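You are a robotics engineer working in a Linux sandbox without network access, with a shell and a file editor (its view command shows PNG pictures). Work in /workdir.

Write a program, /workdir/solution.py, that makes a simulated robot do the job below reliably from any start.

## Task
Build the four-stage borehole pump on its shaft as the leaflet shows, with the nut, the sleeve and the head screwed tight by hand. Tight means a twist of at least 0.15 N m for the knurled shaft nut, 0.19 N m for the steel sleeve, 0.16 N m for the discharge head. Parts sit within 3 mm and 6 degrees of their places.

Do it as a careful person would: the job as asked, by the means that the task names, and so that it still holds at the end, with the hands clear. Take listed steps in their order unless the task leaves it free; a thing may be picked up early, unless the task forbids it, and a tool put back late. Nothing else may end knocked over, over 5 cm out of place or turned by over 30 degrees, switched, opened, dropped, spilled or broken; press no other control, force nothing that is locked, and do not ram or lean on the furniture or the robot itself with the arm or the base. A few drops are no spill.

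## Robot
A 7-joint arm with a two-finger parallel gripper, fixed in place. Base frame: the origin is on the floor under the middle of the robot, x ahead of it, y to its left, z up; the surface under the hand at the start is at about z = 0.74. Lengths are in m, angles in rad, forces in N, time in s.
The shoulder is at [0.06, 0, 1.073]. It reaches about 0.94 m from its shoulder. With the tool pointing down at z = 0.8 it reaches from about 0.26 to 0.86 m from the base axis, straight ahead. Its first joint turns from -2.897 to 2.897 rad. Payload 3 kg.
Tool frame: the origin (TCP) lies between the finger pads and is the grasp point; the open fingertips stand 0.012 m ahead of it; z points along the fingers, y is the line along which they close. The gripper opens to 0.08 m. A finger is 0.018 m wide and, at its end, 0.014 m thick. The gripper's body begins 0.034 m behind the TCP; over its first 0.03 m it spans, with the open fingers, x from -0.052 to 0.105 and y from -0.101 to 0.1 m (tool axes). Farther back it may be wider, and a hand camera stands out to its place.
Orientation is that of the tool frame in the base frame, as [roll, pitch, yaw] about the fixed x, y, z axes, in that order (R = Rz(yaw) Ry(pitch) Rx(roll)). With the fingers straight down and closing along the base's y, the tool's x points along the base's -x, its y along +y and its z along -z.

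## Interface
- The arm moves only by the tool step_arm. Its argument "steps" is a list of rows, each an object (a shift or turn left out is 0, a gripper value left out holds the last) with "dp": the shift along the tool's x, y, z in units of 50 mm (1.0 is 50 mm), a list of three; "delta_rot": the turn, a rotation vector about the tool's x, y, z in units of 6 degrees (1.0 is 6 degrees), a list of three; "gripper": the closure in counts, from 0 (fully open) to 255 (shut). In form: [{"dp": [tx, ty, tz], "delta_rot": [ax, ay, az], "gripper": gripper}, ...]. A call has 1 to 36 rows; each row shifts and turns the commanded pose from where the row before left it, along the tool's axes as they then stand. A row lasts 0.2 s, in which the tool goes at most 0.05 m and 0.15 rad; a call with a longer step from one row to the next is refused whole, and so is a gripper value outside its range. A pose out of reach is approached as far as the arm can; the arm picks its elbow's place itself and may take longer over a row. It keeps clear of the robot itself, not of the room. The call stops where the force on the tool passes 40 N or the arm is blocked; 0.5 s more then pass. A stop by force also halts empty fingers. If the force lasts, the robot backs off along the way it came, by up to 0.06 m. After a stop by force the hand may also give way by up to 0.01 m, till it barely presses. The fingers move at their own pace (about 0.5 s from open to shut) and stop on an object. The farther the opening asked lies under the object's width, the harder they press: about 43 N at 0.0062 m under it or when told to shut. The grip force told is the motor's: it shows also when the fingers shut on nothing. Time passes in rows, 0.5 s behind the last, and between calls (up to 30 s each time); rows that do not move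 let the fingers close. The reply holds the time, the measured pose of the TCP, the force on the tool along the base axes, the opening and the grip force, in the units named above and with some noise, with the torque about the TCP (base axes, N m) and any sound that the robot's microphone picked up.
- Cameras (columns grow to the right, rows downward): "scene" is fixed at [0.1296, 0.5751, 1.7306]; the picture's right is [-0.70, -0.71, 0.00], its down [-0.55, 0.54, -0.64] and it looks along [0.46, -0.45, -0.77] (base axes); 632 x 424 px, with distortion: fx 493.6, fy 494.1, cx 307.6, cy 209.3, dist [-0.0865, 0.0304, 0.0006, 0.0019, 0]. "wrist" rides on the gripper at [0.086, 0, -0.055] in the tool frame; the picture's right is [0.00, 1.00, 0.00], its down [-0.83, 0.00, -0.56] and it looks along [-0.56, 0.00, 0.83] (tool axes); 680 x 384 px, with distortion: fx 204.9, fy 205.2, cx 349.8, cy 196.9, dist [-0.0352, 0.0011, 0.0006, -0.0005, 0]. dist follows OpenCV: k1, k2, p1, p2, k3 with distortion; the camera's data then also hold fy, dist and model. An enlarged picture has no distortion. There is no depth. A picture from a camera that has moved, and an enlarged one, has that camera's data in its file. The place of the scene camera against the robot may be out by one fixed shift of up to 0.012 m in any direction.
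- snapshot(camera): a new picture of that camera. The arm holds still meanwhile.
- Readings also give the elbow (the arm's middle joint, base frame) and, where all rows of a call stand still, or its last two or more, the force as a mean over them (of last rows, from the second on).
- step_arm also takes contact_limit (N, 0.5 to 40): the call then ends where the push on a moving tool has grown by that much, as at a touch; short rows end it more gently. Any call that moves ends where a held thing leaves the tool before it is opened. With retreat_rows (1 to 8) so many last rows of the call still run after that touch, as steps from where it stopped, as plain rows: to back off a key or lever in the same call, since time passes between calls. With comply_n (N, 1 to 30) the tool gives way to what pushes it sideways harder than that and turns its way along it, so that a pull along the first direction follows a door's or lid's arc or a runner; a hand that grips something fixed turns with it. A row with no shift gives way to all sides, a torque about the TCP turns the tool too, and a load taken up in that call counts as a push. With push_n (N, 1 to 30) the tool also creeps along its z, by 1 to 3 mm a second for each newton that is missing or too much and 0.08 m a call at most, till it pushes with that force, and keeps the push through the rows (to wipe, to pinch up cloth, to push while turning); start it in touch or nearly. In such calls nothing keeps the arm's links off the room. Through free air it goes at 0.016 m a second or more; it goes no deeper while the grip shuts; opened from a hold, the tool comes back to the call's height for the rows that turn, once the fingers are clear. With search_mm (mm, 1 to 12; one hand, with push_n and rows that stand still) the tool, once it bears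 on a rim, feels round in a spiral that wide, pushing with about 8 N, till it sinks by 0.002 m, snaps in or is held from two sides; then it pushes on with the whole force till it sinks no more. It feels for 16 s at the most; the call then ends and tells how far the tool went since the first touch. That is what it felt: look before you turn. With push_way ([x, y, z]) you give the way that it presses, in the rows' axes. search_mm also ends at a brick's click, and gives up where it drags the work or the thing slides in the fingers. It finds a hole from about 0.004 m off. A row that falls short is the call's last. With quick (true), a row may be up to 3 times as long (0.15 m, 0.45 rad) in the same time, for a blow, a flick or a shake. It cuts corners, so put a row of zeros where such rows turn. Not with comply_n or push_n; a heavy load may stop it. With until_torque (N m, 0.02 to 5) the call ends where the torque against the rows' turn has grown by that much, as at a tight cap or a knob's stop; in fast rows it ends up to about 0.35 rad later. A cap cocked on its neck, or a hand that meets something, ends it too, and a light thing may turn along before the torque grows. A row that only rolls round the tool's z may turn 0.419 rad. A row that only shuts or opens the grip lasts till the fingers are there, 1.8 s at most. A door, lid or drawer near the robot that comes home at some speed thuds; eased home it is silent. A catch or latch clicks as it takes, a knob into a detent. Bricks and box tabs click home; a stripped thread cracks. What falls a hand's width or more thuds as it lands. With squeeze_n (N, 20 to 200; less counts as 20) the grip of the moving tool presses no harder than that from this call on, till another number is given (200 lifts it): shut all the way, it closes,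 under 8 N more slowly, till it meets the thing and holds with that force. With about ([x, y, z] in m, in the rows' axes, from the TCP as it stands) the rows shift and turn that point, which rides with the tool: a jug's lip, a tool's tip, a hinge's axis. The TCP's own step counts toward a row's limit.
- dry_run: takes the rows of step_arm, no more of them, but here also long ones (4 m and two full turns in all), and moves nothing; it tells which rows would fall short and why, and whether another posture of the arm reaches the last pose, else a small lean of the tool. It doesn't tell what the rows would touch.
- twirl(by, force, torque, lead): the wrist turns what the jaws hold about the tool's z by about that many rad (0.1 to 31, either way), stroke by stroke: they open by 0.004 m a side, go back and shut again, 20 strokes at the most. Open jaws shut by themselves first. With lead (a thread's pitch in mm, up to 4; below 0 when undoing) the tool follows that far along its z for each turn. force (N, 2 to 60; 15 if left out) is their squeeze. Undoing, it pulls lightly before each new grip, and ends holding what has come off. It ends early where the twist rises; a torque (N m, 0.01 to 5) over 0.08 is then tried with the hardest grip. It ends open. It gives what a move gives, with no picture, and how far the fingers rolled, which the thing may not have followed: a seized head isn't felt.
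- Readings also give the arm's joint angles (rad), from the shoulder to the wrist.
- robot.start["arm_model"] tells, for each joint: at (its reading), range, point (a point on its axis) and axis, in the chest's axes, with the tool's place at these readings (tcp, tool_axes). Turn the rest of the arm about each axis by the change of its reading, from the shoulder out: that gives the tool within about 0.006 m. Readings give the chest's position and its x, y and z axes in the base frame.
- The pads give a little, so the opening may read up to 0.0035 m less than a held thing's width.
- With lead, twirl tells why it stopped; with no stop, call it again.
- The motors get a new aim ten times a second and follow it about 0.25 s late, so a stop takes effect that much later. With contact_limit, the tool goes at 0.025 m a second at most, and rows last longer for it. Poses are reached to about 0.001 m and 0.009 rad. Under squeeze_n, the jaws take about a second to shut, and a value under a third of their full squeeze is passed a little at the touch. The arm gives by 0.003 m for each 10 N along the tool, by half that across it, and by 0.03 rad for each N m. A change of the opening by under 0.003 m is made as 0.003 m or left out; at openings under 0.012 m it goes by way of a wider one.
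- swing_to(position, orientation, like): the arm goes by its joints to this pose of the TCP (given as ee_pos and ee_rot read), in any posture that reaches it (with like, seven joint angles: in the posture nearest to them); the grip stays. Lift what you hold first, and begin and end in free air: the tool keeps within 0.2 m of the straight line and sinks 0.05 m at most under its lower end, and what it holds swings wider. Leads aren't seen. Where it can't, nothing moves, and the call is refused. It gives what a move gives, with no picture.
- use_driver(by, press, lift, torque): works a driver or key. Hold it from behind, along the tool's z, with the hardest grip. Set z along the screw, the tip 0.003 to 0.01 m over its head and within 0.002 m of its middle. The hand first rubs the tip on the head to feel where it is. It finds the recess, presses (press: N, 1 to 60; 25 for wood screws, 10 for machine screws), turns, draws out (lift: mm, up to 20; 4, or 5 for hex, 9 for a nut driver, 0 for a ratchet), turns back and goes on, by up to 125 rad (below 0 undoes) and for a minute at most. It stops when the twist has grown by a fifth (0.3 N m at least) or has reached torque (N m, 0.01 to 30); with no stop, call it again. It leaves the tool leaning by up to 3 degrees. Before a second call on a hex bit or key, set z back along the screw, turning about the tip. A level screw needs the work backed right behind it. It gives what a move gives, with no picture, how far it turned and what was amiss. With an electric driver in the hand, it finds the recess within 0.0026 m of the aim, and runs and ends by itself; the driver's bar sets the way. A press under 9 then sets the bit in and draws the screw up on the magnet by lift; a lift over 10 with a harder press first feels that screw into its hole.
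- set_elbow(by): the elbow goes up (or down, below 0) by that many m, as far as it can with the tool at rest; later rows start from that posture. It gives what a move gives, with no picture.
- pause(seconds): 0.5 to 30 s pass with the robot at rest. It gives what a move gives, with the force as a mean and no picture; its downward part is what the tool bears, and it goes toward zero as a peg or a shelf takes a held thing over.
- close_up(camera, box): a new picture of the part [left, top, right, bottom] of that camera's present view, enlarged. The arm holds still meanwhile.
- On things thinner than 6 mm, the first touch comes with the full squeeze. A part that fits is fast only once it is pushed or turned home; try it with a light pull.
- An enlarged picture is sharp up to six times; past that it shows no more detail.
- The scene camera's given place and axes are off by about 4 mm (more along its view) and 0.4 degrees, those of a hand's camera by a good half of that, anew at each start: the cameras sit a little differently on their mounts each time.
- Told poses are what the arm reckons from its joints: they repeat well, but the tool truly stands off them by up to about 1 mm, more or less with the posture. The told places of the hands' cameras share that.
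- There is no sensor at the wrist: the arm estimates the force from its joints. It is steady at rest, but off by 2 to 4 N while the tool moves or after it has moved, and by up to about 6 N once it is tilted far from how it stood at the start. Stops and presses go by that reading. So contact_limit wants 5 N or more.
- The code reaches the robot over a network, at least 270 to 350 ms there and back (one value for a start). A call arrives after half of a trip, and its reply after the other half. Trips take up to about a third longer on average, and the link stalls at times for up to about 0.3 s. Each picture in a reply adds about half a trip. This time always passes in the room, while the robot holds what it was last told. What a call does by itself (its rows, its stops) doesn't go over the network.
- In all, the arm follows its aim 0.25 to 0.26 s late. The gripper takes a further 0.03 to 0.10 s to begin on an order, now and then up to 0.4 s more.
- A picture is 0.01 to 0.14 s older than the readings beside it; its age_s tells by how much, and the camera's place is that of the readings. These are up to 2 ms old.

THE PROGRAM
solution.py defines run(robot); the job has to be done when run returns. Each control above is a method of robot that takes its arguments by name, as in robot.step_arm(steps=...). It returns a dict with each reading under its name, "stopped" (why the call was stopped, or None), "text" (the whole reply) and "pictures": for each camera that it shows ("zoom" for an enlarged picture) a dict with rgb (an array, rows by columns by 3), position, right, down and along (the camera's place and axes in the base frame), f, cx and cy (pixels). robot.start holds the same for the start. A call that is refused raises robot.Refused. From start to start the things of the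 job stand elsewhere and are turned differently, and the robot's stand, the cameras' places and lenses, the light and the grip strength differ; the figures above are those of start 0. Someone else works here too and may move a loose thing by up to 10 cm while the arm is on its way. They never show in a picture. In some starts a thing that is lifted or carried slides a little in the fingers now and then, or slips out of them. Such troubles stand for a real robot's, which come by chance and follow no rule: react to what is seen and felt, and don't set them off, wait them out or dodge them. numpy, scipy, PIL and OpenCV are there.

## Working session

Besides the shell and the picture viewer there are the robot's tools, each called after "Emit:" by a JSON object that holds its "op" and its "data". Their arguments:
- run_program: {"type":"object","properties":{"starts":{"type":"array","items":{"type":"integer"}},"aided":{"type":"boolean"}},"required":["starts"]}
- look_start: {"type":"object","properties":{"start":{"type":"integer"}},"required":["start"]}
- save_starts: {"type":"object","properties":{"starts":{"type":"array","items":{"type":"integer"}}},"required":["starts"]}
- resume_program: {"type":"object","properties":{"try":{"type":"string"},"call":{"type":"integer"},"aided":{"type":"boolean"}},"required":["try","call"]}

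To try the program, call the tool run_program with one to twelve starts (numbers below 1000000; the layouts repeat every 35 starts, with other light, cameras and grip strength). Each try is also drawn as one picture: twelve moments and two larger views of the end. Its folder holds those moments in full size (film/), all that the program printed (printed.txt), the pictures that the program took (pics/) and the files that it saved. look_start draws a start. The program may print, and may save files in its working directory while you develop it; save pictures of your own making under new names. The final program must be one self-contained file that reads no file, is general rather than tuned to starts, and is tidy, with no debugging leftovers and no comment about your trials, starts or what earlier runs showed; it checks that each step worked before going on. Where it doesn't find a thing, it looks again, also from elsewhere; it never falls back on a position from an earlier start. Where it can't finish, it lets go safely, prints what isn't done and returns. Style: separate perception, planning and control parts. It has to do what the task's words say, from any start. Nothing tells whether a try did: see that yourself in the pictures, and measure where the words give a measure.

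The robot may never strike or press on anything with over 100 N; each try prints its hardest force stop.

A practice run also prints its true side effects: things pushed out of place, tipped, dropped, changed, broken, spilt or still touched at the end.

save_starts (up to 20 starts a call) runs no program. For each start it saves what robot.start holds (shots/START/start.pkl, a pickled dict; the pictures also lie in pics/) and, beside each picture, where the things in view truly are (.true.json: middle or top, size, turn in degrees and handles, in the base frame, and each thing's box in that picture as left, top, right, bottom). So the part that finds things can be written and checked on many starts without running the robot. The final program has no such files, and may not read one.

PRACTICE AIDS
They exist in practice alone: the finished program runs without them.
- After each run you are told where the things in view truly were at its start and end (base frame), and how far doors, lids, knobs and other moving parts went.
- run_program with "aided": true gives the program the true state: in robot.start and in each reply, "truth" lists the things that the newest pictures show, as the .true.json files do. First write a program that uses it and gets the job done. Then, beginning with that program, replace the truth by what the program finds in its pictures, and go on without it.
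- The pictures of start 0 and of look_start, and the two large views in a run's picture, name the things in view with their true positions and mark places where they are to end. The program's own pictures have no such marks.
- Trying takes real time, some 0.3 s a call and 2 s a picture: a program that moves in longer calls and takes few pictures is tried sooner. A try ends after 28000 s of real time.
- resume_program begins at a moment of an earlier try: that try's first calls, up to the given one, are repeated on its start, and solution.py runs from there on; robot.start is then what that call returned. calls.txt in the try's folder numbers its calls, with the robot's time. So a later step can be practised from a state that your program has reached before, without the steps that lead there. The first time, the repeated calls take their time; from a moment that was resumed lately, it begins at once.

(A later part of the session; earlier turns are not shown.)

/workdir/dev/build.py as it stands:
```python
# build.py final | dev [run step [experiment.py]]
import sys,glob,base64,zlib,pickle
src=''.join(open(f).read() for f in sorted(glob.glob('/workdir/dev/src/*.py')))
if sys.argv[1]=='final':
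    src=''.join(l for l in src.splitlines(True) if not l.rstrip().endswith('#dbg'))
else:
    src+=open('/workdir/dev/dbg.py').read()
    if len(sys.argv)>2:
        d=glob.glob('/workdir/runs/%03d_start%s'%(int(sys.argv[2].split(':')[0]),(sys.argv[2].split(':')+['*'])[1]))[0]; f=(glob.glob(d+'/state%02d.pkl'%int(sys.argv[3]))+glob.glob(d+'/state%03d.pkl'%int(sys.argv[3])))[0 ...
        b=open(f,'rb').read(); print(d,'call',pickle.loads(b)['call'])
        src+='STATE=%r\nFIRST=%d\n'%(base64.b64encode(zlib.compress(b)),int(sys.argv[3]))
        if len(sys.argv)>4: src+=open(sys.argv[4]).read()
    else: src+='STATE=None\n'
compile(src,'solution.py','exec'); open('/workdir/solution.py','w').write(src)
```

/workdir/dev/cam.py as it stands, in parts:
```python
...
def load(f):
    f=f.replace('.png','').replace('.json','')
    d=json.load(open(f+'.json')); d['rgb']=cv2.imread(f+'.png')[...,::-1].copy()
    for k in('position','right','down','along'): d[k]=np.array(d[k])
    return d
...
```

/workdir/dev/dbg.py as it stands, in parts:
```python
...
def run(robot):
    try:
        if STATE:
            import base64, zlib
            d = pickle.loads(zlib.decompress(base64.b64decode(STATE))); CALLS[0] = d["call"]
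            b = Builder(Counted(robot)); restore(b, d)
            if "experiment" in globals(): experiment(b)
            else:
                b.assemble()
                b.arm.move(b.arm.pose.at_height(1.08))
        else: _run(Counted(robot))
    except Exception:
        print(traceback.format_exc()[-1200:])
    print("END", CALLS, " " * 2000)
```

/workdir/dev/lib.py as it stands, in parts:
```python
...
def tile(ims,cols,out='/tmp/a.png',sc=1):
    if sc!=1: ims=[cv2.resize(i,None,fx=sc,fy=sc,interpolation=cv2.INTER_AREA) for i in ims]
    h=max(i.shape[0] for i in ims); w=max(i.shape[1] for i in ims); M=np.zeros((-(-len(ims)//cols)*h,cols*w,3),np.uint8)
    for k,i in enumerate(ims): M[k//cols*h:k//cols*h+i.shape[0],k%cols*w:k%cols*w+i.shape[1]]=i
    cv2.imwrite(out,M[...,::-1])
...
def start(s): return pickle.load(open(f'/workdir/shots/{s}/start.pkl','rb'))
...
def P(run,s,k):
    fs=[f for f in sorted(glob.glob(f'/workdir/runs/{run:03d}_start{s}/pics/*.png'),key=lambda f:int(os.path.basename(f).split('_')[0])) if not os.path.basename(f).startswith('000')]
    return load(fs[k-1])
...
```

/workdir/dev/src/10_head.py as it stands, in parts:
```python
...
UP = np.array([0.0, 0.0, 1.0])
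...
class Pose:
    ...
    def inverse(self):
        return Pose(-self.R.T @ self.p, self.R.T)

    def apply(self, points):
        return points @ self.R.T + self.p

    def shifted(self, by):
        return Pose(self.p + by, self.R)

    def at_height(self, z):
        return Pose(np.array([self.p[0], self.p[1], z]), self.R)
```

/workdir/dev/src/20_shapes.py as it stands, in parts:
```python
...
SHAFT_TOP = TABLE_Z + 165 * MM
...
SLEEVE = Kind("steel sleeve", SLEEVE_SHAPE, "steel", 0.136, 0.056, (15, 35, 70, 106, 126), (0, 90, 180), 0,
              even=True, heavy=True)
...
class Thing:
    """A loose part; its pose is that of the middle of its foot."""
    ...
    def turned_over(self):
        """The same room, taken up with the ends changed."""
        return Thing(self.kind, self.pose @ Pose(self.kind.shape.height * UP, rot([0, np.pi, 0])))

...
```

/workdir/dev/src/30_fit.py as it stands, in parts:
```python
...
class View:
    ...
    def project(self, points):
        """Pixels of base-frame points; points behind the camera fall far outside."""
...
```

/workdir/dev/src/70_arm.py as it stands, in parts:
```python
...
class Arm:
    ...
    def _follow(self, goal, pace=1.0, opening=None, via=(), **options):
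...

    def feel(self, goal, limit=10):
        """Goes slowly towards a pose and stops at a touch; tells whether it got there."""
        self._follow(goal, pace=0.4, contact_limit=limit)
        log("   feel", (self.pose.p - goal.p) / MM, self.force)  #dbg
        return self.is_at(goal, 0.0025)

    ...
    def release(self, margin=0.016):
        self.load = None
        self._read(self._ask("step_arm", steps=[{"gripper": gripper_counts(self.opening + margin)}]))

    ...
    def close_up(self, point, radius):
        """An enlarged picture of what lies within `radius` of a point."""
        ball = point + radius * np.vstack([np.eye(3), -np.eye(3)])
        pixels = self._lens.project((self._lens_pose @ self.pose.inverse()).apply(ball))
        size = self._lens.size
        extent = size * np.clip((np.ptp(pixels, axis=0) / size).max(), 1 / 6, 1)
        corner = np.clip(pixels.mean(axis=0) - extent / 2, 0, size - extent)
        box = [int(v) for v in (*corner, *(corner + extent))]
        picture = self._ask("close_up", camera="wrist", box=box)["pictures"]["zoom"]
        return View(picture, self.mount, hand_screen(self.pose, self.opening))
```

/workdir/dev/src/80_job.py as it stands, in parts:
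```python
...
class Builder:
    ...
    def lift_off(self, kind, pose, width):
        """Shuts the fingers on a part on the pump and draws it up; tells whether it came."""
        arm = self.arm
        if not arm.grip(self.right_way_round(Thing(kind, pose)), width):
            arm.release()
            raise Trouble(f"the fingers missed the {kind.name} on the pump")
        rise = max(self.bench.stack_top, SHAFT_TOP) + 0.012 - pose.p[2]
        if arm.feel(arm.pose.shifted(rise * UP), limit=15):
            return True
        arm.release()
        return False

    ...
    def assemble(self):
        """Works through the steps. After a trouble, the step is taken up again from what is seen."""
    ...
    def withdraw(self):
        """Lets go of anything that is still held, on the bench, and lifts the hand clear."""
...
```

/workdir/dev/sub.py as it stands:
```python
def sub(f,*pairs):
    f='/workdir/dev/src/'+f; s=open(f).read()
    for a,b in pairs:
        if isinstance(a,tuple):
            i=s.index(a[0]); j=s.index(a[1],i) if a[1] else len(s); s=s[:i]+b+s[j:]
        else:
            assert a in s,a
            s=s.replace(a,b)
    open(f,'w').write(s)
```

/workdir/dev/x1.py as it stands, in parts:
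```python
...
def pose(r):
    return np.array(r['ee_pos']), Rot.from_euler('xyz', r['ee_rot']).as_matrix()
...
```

Emit:
{"op": "resume_program", "data": {"try": "045_start83", "call": 523}}

```text
start 83: the program ran to its end; ended at 1494 s after 130 calls; force stops 0; side effects: bh sleeve is still touched; picture: runs/049_start83/film.png
truly, at the start (base frame, m): stage impeller middle [0.517, -0.239, 0.751], turned 18.0 degrees; diffuser bowl middle [0.726, -0.229, 0.751], turned 5.0 degrees; stage impeller middle [0.689, -0.14, 0.751], turned 97.0 degrees; diffuser bowl middle [0.591, -0.316, 0.751], turned 91.0 degrees; stage impeller middle [0.481, -0.12, 0.751], turned 171.0 degrees; diffuser bowl middle [0.407, -0.23, 0.751], turned -113.0 degrees; stage impeller middle [0.646, -0.236, 0.751], turned -12.0 degrees; diffuser bowl middle [0.562, -0.441, 0.751], turned -76.0 degrees; shaft bush middle [0.584, 0.036, 0.746], turned 56.0 degrees; valve seat middle [0.653, 0.165, 0.758], turned -120.0 degrees; check valve middle [0.653, 0.012, 0.752], turned 47.0 degrees; knurled shaft nut middle [0.776, -0.09, 0.746], turned 90.0 degrees; steel sleeve middle [0.605, -0.554, 0.768], turned -10.0 degrees; discharge head middle [0.717, -0.395, 0.759], turned 39.0 degrees
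truly, at the end (base frame, m): valve seat middle [0.606, -0.15, 0.899], turned -143.0 degrees; check valve middle [0.606, -0.15, 0.925], turned 27.0 degrees; steel sleeve middle [0.605, -0.15, 0.86], turned 79.0 degrees; discharge head middle [0.573, 0.078, 0.759], turned 68.0 degrees; leaflet middle [0.928, -0.02, 0.873], turned -85.0 degrees
slow [ 0.6057 -0.1514  0.9295] [ 0.8  0.5 -4.8]
[609 1481 p12]    feel [-0.2  0.   0.8] [ 1.5  0.5 -4.3]
[609 1481 p12] TRIAL 1 True
[610 1482 p12]    feel [-0.5  0.   0.4] [-0.7  0.6 -3.6]
[613 1485 p13]   on pump [-0.31  0.5   4.08] 0.043197824910659 0.97
[615 1489 p13]    feel [-0.466  -0.0201 -0.1813] [ 0.3  0.8 -0.5]
[617 1491 p13]    settle [-0.566   0.0799  0.1187] [-0.1711 -0.2065 -0.0076]
[618 1493 p13]    grip first 0.0551 29.4
[619 1494 p13]    grip 0.0551 29.8
END [619, 1494.0, 13]
```

```bash
cd /workdir && grep -E "TRIAL|slow|!" runs/049_start83/printed.txt | cut -c1-150
```

```text
[491 1311 p1]    ! stopped in row 3: the force on the tool changed by as much as was aske None [ 0.6047 -0.1515  0.9246] [ 0.6  1.  -0.5] 0.0554 
[491 1311 p1] TRIAL 0 False
[500 1324 p2]   slow [ 0.605  -0.1518  0.929 ] [ 0.2  1.2 -2.6]
[501 1326 p2] TRIAL 1 True
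[511 1340 p3]    ! stopped in row 3: the force on the tool changed by as much as was aske None [ 0.6045 -0.1514  0.9246] [ 1.8 -0.2 -0.4] 0.0554 
[511 1340 p3] TRIAL 0 False
[524 1357 p4]   slow [ 0.6047 -0.1513  0.9301] [-0.1  0.1 -4.3]
[525 1359 p4] TRIAL 1 True
[539 1378 p5]    ! stopped in row 3: the force on the tool changed by as much as was aske None [ 0.6044 -0.1515  0.9236] [1.  0.8 0.1] 0.0551 
[539 1378 p5] TRIAL 0 False
[548 1391 p6]   slow [ 0.6051 -0.1518  0.9308] [ 1.2  1.3 -4.1]
[549 1393 p6]    ! stopped in row 4: the force on the tool changed by as much as was aske None [ 0.6047 -0.1515  0.9401] [ 0.6 -0.4 -3.7] 0.0551 
[549 1393 p6] TRIAL 1 False
[558 1405 p7]    ! stopped in row 3: the force on the tool changed by as much as was aske None [ 0.6046 -0.1513  0.924 ] [ 0.8 -0.3  0.4] 0.0554 
[558 1405 p7] TRIAL 0 False
[567 1419 p8]   slow [ 0.6049 -0.1515  0.9301] [-0.4  1.5 -3.8]
[568 1421 p8] TRIAL 1 True
[578 1434 p9]    ! stopped in row 3: the force on the tool changed by as much as was aske None [ 0.6047 -0.151   0.9253] [0.2 1.1 0.3] 0.0551 
[578 1434 p9] TRIAL 0 False
[587 1448 p10]   slow [ 0.6058 -0.1514  0.9291] [ 1.   0.8 -3.3]
[588 1450 p10] TRIAL 1 True
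[589 1452 p10]    ! stopped in row 4: the force on the tool changed by as much as was aske None [ 0.6045 -0.1521  0.9249] [-4.6  1.5  0.2] 0.0551 
[599 1466 p11]    ! stopped in row 3: the force on the tool changed by as much as was aske None [ 0.6051 -0.152   0.925 ] [-0.5 -0.8  0.1] 0.0551 
[599 1466 p11] TRIAL 0 False
[608 1479 p12]   slow [ 0.6057 -0.1514  0.9295] [ 0.8  0.5 -4.8]
[609 1481 p12] TRIAL 1 True
```

```bash
cd /workdir && cat > /tmp/e2.py <<'E'
exec(open('/workdir/dev/sub.py').read())
sub('70_arm.py',
("def feel(self, goal, limit=10):","def feel(self, goal, limit=10, pace=0.4):"),
("self._follow(goal, pace=0.4, contact_limit=limit)","self._follow(goal, pace, contact_limit=limit)"))
sub('80_job.py',
('''        rise = max(self.bench.stack_top, SHAFT_TOP) + 0.012 - pose.p[2]
        if arm.feel(arm.pose.shifted(rise * UP), limit=15):
            return True
        arm.release()
''','''        start, rise = arm.pose, max(self.bench.stack_top, SHAFT_TOP) + 0.012 - pose.p[2]
        is_loose = arm.feel(start.shifted(0.008 * UP), limit=15, pace=0.02)
        if is_loose and any(arm.feel(start.shifted(rise * UP), limit=15) for _ in range(3)):
            return True
        arm.feel(start)
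        arm.release()
'''))
E
python3 /tmp/e2.py; cat > dev/exp/rest.py <<'E'
def experiment(b):
    b.arm.load=Thing(SLEEVE,b.arm.pose.inverse()@b.axis.at_height(b.arm.pose.p[2]-SLEEVE.grip_height)).turned_over()
    b.unchecked=True
    b.assemble(); b.withdraw()
E
sed -i 's/b = Builder(Counted(robot)); restore/b = Builder(Counted(robot)); restore/' dev/dbg.py; python3 dev/build.py dev 45:83 489 dev/exp/rest.py
```

```text
/workdir/runs/045_start83 call 489
```

Emit:
{"op": "resume_program", "data": {"try": "045_start83", "call": 489}}

```text
start 83: the program ran to its end; ended at 1705 s after 171 calls; force stops 0; side effects: none; picture: runs/050_start83/film.png
truly, at the start (base frame, m): stage impeller middle [0.517, -0.239, 0.751], turned 18.0 degrees; diffuser bowl middle [0.726, -0.229, 0.751], turned 5.0 degrees; stage impeller middle [0.689, -0.14, 0.751], turned 97.0 degrees; diffuser bowl middle [0.591, -0.316, 0.751], turned 91.0 degrees; stage impeller middle [0.481, -0.12, 0.751], turned 171.0 degrees; diffuser bowl middle [0.407, -0.23, 0.751], turned -113.0 degrees; stage impeller middle [0.646, -0.236, 0.751], turned -12.0 degrees; diffuser bowl middle [0.562, -0.441, 0.751], turned -76.0 degrees; shaft bush middle [0.584, 0.036, 0.746], turned 56.0 degrees; valve seat middle [0.653, 0.165, 0.758], turned -120.0 degrees; check valve middle [0.653, 0.012, 0.752], turned 47.0 degrees; knurled shaft nut middle [0.776, -0.09, 0.746], turned 90.0 degrees; steel sleeve middle [0.605, -0.554, 0.768], turned -10.0 degrees; discharge head middle [0.717, -0.395, 0.759], turned 39.0 degrees
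truly, at the end (base frame, m): valve seat middle [0.604, -0.15, 0.899], turned -141.0 degrees; check valve middle [0.604, -0.15, 0.925], turned 27.0 degrees; steel sleeve middle [0.605, -0.15, 0.856], turned 55.0 degrees; discharge head middle [0.605, -0.15, 0.939], turned 41.0 degrees; leaflet middle [0.928, -0.02, 0.873], turned -85.0 degrees
650 1670 p31]   on pump [ 0.052  -0.2954  0.2059] 0.5062145013139808 0.96
[652 1674 p31]    feel [-0.466   0.0799 -0.2059] [0.5 1.5 0.4]
[656 1678 p31]    settle [-0.366  -0.0201 -0.2059] [-0.1047 -0.1024 -0.0543]
[657 1701 p31]    ! the twist at the wrist rose to the torque asked for None [ 0.6041 -0.1511  0.9544] [0.  1.  0.5] 0.0647 
[657 1701 p31]    twirl [ 0.6041 -0.1511  0.9544] 0.0647 0.593 3
[659 1702 p32]   on pump [0.2364 0.016  0.0099] 0.39466679661950704 0.96
END [660, 1704.6, 32]
```

```bash
cd /workdir && grep -vE "settle|grip first|hover|changed by as|survey" runs/050_start83/printed.txt | cut -c1-130 | head -90
```

```text
[489 0 p0]    ! stopped in row 4: the held thing left the tool; the commanded pose is  None [ 0.6058 -0.1508  0.9583] [ 0.7  0.  -
[490 0 p1] STEP 12 steel sleeve [-0.302, 0.194, 0.033, 2.131, -0.009, 0.819, -1.475]
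[507 1165 p8]   on pump [-0.89  0.01  3.13] 0.5284638750832769 0.93
[509 1170 p8]    feel [-0.166   0.6799 -0.2252] [ 0.8  1.2 -0.5]
[513 1228 p8]    twirl [ 0.6027 -0.1488  0.9309] 0.071 -12.008 5
[515 1230 p9]   on pump [-0.19  0.13  3.86] 0.1078583693346205 0.98
[517 1234 p9]    feel [ 0.034   0.4799 -0.1637] [-0.1  0.   0.3]
[519 1299 p9]    twirl [ 0.6047 -0.1499  0.933 ] 0.0707 -12.008 5
[521 1301 p10]   on pump [-0.12  0.54  4.17] 0.0955031769513123 0.97
[523 1304 p10]    feel [ 0.034   0.9799 -0.6739] [0.8 1.1 0.2]
[527 1309 p10]    grip 0.0559 28.8
[528 1312 p10]    feel [ 0.8  0.1 -1.1] [-0.2 -0.4 -3.9]
[529 1319 p10]    feel [0.4    0.1    1.2739] [-0.8  1.4 -3.2]
[530 1319 p10]   set down [-0.69  0.55  0.88 -0.   -0.    2.1 ] 180
[533 1325 p11]   in hand [-0.3636 -0.7812 -0.2144] [ 0.0415  0.1619 -0.    ] 0.93
[534 1328 p11]    feel [0.7699 0.4002 0.5991] [ 1.   0.3 -1.6]
[536 1332 p11] STEP 12 steel sleeve [-0.564, 0.187, -0.126, 2.227, 0.03, 0.728, -2.115]
[538 1335 p12]   look steel sleeve [ 0.4822 -0.3477  0.8105] [ 0.09 -1.51] 0 [0.85, 0.85]
[539 1335 p12]   grasp [-0.69  0.55  0.85  1.46 -0.27  1.39] False 0.074 8.9
[543 1347 p13]    feel [ 0.3036 -0.1765  0.0163] [-1.   0.2 -0.3]
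[545 1350 p13]    grip 0.0554 35.8
[546 1350 p13]   set down [-0.62  0.55  0.77 -0.09  0.01  1.5 ] 90
[550 1358 p14]   in hand [ 0.1264 -0.7597 -1.2593] [-0.0123 -0.0307 -0.    ] 0.77
[551 1361 p14]    feel [-0.2816  0.5597 -0.0997] [ 0.4  0.  -3.4]
[556 1368 p15]   look steel sleeve [ 0.4951 -0.3639  0.768 ] [ 14.61 -17.29] 90 [0.61, 0.29, 0.6]
[557 1368 p15]   grasp [-0.76  0.57  0.77 -0.   -0.    1.64] False 0.074 3.3
Step 13: the steel sleeve is no longer where it was.
[560 1374 p16] STEP 12 steel sleeve [-0.318, 0.511, -0.428, 2.133, 0.38, 0.571, -1.901]
[563 1379 p17]   look steel sleeve [ 0.4797 -0.3463  0.768 ] [-15.4   17.65] 90 [0.67, 0.27, 0.68]
[564 1379 p17]   grasp [-0.76  0.54  0.77  0.    0.    1.63] False 0.074 3.3
[568 1389 p18]    feel [0.6815 0.1563 0.9   ] [ 0.1  1.4 -0.5]
[570 1392 p18]    grip 0.0551 29.9
[571 1392 p18]   set down [-0.69  0.55  0.85  1.57  0.   -1.57] 0
[576 1406 p19]   in hand [1.29 0.95 1.63] [-0.0018  0.3139  0.    ] 0.96
[577 1409 p19]    feel [-0.2609  0.2642  0.3554] [ 0.2 -0.1 -3.8]
[582 1418 p20]   look steel sleeve [ 0.4821 -0.346   0.8105] [0.3859 0.0244] 0 [0.85, 0.85]
[583 1418 p20]   grasp [-0.6867  0.5458  0.876  -0.      0.     -1.1459] True 0.074 0.0
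[586 1424 p21]    feel [-0.4336 -0.1534  0.6   ] [0.  1.3 0.9]
[588 1426 p21]    grip 0.0554 30.2
[591 1432 p22]   in hand [-0.7399 -0.5118 -0.0761] [ 0.3286 -0.1174  0.    ] 0.96
[597 1441 p22]    feel [-0.4061 -0.4508 -0.6275] [ 0.4  0.4 -3.2]
[599 1448 p22]    feel [-0.21  0.15  5.17] [-0.2  0.5 -1.6]
[599 1448 p22]   foot at 49.67
[602 1451 p23]   on pump [ 0.29 -0.12  4.17] 0.08527503814189799 0.92
[604 1453 p24]   on pump [-0.8865 -0.0488  0.5472] 0.2986768207120825 0.97
[606 1457 p24]    feel [-0.066   0.1799  0.3295] [ 1.2  0.5 -0.5]
[608 1519 p24]    twirl [ 0.6048 -0.1506  0.9214] 0.0702 17.104 6
[611 1523 p25]   on pump [ 0.0034 -0.3295  0.2693] 0.06457154852742422 0.98
[613 1527 p25]    feel [ 0.234  -0.7201  0.2307] [0.1 0.9 0.9]
[618 1556 p25]    ! the twist at the wrist rose to the torque asked for None [ 0.6045 -0.1507  0.9205] [-0.3  0.9  0.2] 0.071 
[618 1556 p25]    twirl [ 0.6045 -0.1507  0.9205] 0.071 1.518 3
[620 1557 p26]   on pump [ 0.0187 -0.0114 -0.4122] 0.06462602306351299 0.97
[620 1557 p26] STEP 13 discharge head [-0.059, 0.168, -0.216, 2.114, 0.044, 0.866, -0.948]
[623 1562 p27]   look discharge head [0.5734 0.0758 0.7592] [2.97 2.29] 0 [0.97, 0.97, 0.52]
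[624 1562 p27]   grasp [ 0.1466  0.519   0.776  -0.     -0.      0.5262] True 0.061 0.0
[628 1573 p28]    feel [-0.2415 -0.2321 -0.2   ] [0.6 0.6 0.1]
[629 1576 p28]    grip 0.0421 29.3
[632 1582 p29]   in hand [-0.3954 -0.366   0.4769] [-0.0244 -0.0208  0.1092] 0.96
[634 1586 p29]    feel [0.4742 0.062  0.2224] [-0.3  1.8 -1.8]
[639 1592 p29]    feel [-0.63  0.06  4.62] [-1.   1.  -0.6]
[639 1592 p29]   foot at 182.92
[642 1594 p30]   on pump [-0.04 -0.06  4.68] 0.17960544209714432 0.95
[644 1599 p30]    feel [-0.166   0.1799 -0.084 ] [ 0.8  0.  -0.4]
[647 1666 p30]    twirl [ 0.6045 -0.1511  0.9561] 0.0642 17.977 7
[650 1670 p31]   on pump [ 0.052  -0.2954  0.2059] 0.5062145013139808 0.96
[652 1674 p31]    feel [-0.466   0.0799 -0.2059] [0.5 1.5 0.4]
[657 1701 p31]    ! the twist at the wrist rose to the torque asked for None [ 0.6041 -0.1511  0.9544] [0.  1.  0.5] 0.0647 
[657 1701 p31]    twirl [ 0.6041 -0.1511  0.9544] 0.0647 0.593 3
[659 1702 p32]   on pump [0.2364 0.016  0.0099] 0.39466679661950704 0.96
END [660, 1704.6, 32]                                                                                                             
```

```bash
cd /workdir && cat > /tmp/y6.py <<'E'
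exec(open('/workdir/dev/lib.py').read())
import collections
by=collections.defaultdict(list)
for d in sorted(glob.glob('runs/0[3-5]*_start*')):
    r=int(d[5:8]); s=int(d.split('start')[1])
    if r not in (36,38,45): continue
    for l in open(d+'/printed.txt'):
        m=re.search(r'p(\d+)\]   look (\w+ \w+) \[.*\] \[(.*)\] (\d+) (\[.*\])',l)
        if m: by[m[2],int(m[4])].append((max(eval(m[5])),r,s,int(m[1])))
for k,v in sorted(by.items()): print(k,len(v),np.percentile([x[0] for x in v],[0,10,50,90]).round(2),sorted(v)[:3])
low=sorted(by['steel sleeve',90])[:2]
ims=[]
for q,r,s,k in low+[(0,50,83,14),(0,50,83,16)]:
    ims.append(load(sorted(glob.glob(f'runs/{r:03d}_start{s}/pics/*.png'))[0])['rgb'] if 0 else P(r,s,k)['rgb'])
tile(ims,2,sc=.8)
E
python3 /tmp/y6.py
```

```text
('check valve', 0) 36 [0.88 0.9  0.93 0.95] [(0.88, 38, 47, 73), (0.88, 38, 47, 94), (0.88, 45, 76, 80)]
('diffuser bowl', 0) 134 [0.02 0.86 0.88 0.89] [(0.02, 36, 0, 44), (0.83, 38, 38, 23), (0.84, 36, 0, 39)]
('diffuser bowl', 90) 1 [0.12 0.12 0.12 0.12] [(0.12, 45, 53, 59)]
('diffuser bowl', 180) 2 [0.04 0.04 0.06 0.08] [(0.04, 45, 70, 55), (0.08, 38, 49, 25)]
('discharge head', 0) 64 [0.93 0.93 0.96 0.98] [(0.93, 36, 12, 122), (0.93, 36, 14, 110), (0.93, 38, 46, 95)]
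('shaft bush', 0) 39 [0.04 0.97 0.99 1.  ] [(0.04, 38, 39, 63), (0.96, 38, 47, 54), (0.97, 36, 12, 58)]
('shaft nut', 0) 43 [0.92 0.93 0.96 0.97] [(0.92, 36, 14, 86), (0.92, 45, 83, 68), (0.93, 38, 38, 58)]
('shaft nut', 90) 2 [0.76 0.76 0.76 0.77] [(0.76, 45, 53, 89), (0.77, 45, 53, 77)]
('shaft nut', 180) 1 [0.97 0.97 0.97 0.97] [(0.97, 45, 53, 86)]
('stage impeller', 0) 155 [0.03 0.88 0.9  0.92] [(0.03, 45, 35, 29), (0.07, 38, 46, 29), (0.85, 36, 0, 50)]
('stage impeller', 90) 3 [0.23 0.24 0.28 0.39] [(0.23, 45, 51, 45), (0.28, 36, 12, 29), (0.42, 38, 48, 21)]
('stage impeller', 132) 1 [0.34 0.34 0.34 0.34] [(0.34, 38, 36, 45)]
('stage impeller', 180) 2 [0.04 0.04 0.04 0.05] [(0.04, 36, 14, 21), (0.05, 36, 18, 37)]
('steel sleeve', 0) 53 [0.19 0.82 0.85 0.89] [(0.19, 45, 83, 85), (0.8, 45, 71, 81), (0.81, 45, 52, 114)]
('steel sleeve', 90) 51 [0.58 0.67 0.77 0.82] [(0.58, 38, 42, 102), (0.61, 36, 18, 109), (0.63, 38, 40, 105)]
('steel sleeve', 180) 11 [0.83 0.85 0.87 0.88] [(0.83, 38, 47, 124), (0.85, 38, 54, 79), (0.86, 38, 40, 101)]
('valve seat', 0) 30 [0.99 1.   1.   1.  ] [(0.99, 45, 71, 67), (1.0, 36, 0, 75), (1.0, 36, 2, 81)]
```

View /tmp/a.png

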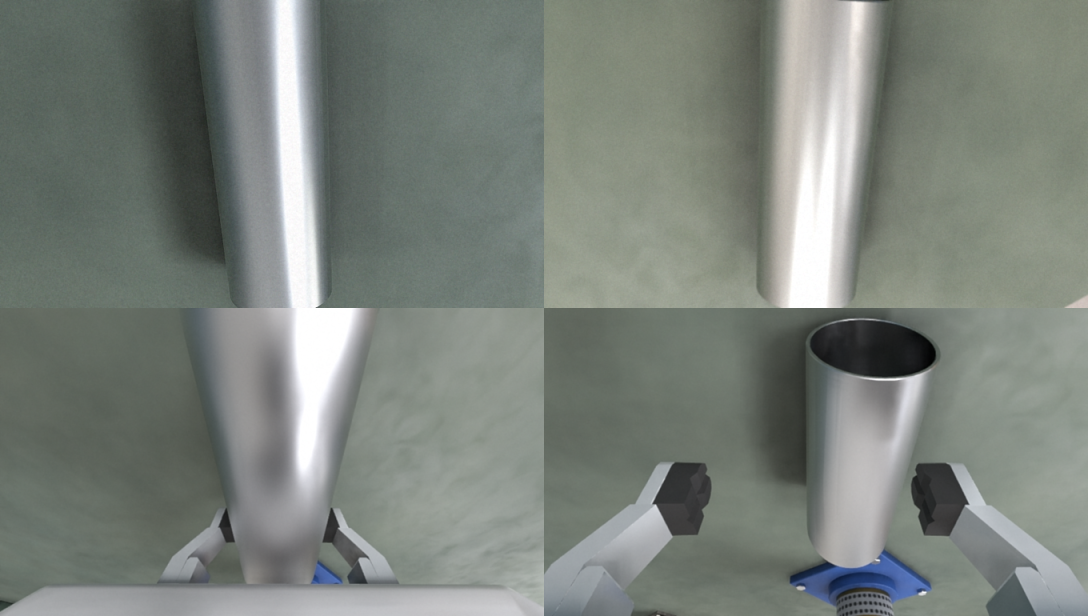

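```bash
cd /workdir && cat > /tmp/e3.py <<'E'
exec(open('/workdir/dev/sub.py').read())
sub('70_arm.py',
('''        ball = point + radius * np.vstack([np.eye(3), -np.eye(3)])
        pixels = self._lens.project((self._lens_pose @ self.pose.inverse()).apply(ball))
''','''        ball = self.pose.inverse().apply(point) + radius * np.vstack([np.eye(3), -np.eye(3)])
        pixels = self._lens.project(self._lens_pose.apply(ball))
'''))
E
python3 /tmp/e3.py; python3 dev/build.py dev; sed -n 1,89p dev/src/10_head.py
```

```text
"""Builds the four-stage borehole pump on its shaft.

Parts of the program:
  shapes      what the parts look like and how they are held
  perception  colour survey of the bench, edge fits of single parts, camera calibration
  planning    reach, clearance, choice of grasps and of free places
  control     arm motions
  job         the steps of the leaflet, each checked before the next
"""
import copy
import itertools
from dataclasses import dataclass, field

import cv2
import numpy as np
from scipy.ndimage import maximum_filter1d
from scipy.spatial.transform import Rotation

MM = 1e-3
DEG = np.pi / 180
TABLE_Z = 0.74
UP = np.array([0.0, 0.0, 1.0])
SHOULDER = np.array([0.06, 0.0, 1.073])


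class Trouble(Exception):
    """A step did not work."""


def rot(vector):
    return Rotation.from_rotvec(vector).as_matrix()


def rotvec(matrix):
    return Rotation.from_matrix(matrix).as_rotvec()


def rot_z(angle):
    return rot([0, 0, angle])


def unit(v):
    return v / np.maximum(np.linalg.norm(v, axis=-1, keepdims=True), 1e-12)


def wrap(angle, period=2 * np.pi):
    return (angle + period / 2) % period - period / 2


def level(angle):
    """The horizontal unit vector with this heading."""
    return np.array([np.cos(angle), np.sin(angle), 0.0])


def heading(v):
    return np.arctan2(v[1], v[0])


def gap(a, b):
    """Horizontal distance."""
    return float(np.hypot(a[0] - b[0], a[1] - b[1]))


def lean_of(R):
    """Angle between a frame's z axis and the vertical."""
    return float(np.arccos(np.clip(R[2, 2], -1, 1)))


@dataclass
class Pose:
    p: np.ndarray
    R: np.ndarray = field(default_factory=lambda: np.eye(3))

    def __matmul__(self, other):
        return Pose(self.p + self.R @ other.p, self.R @ other.R)

    def inverse(self):
        return Pose(-self.R.T @ self.p, self.R.T)

    def apply(self, points):
        return points @ self.R.T + self.p

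    def shifted(self, by):
        return Pose(self.p + by, self.R)

    def at_height(self, z):
        return Pose(np.array([self.p[0], self.p[1], z]), self.R)
```

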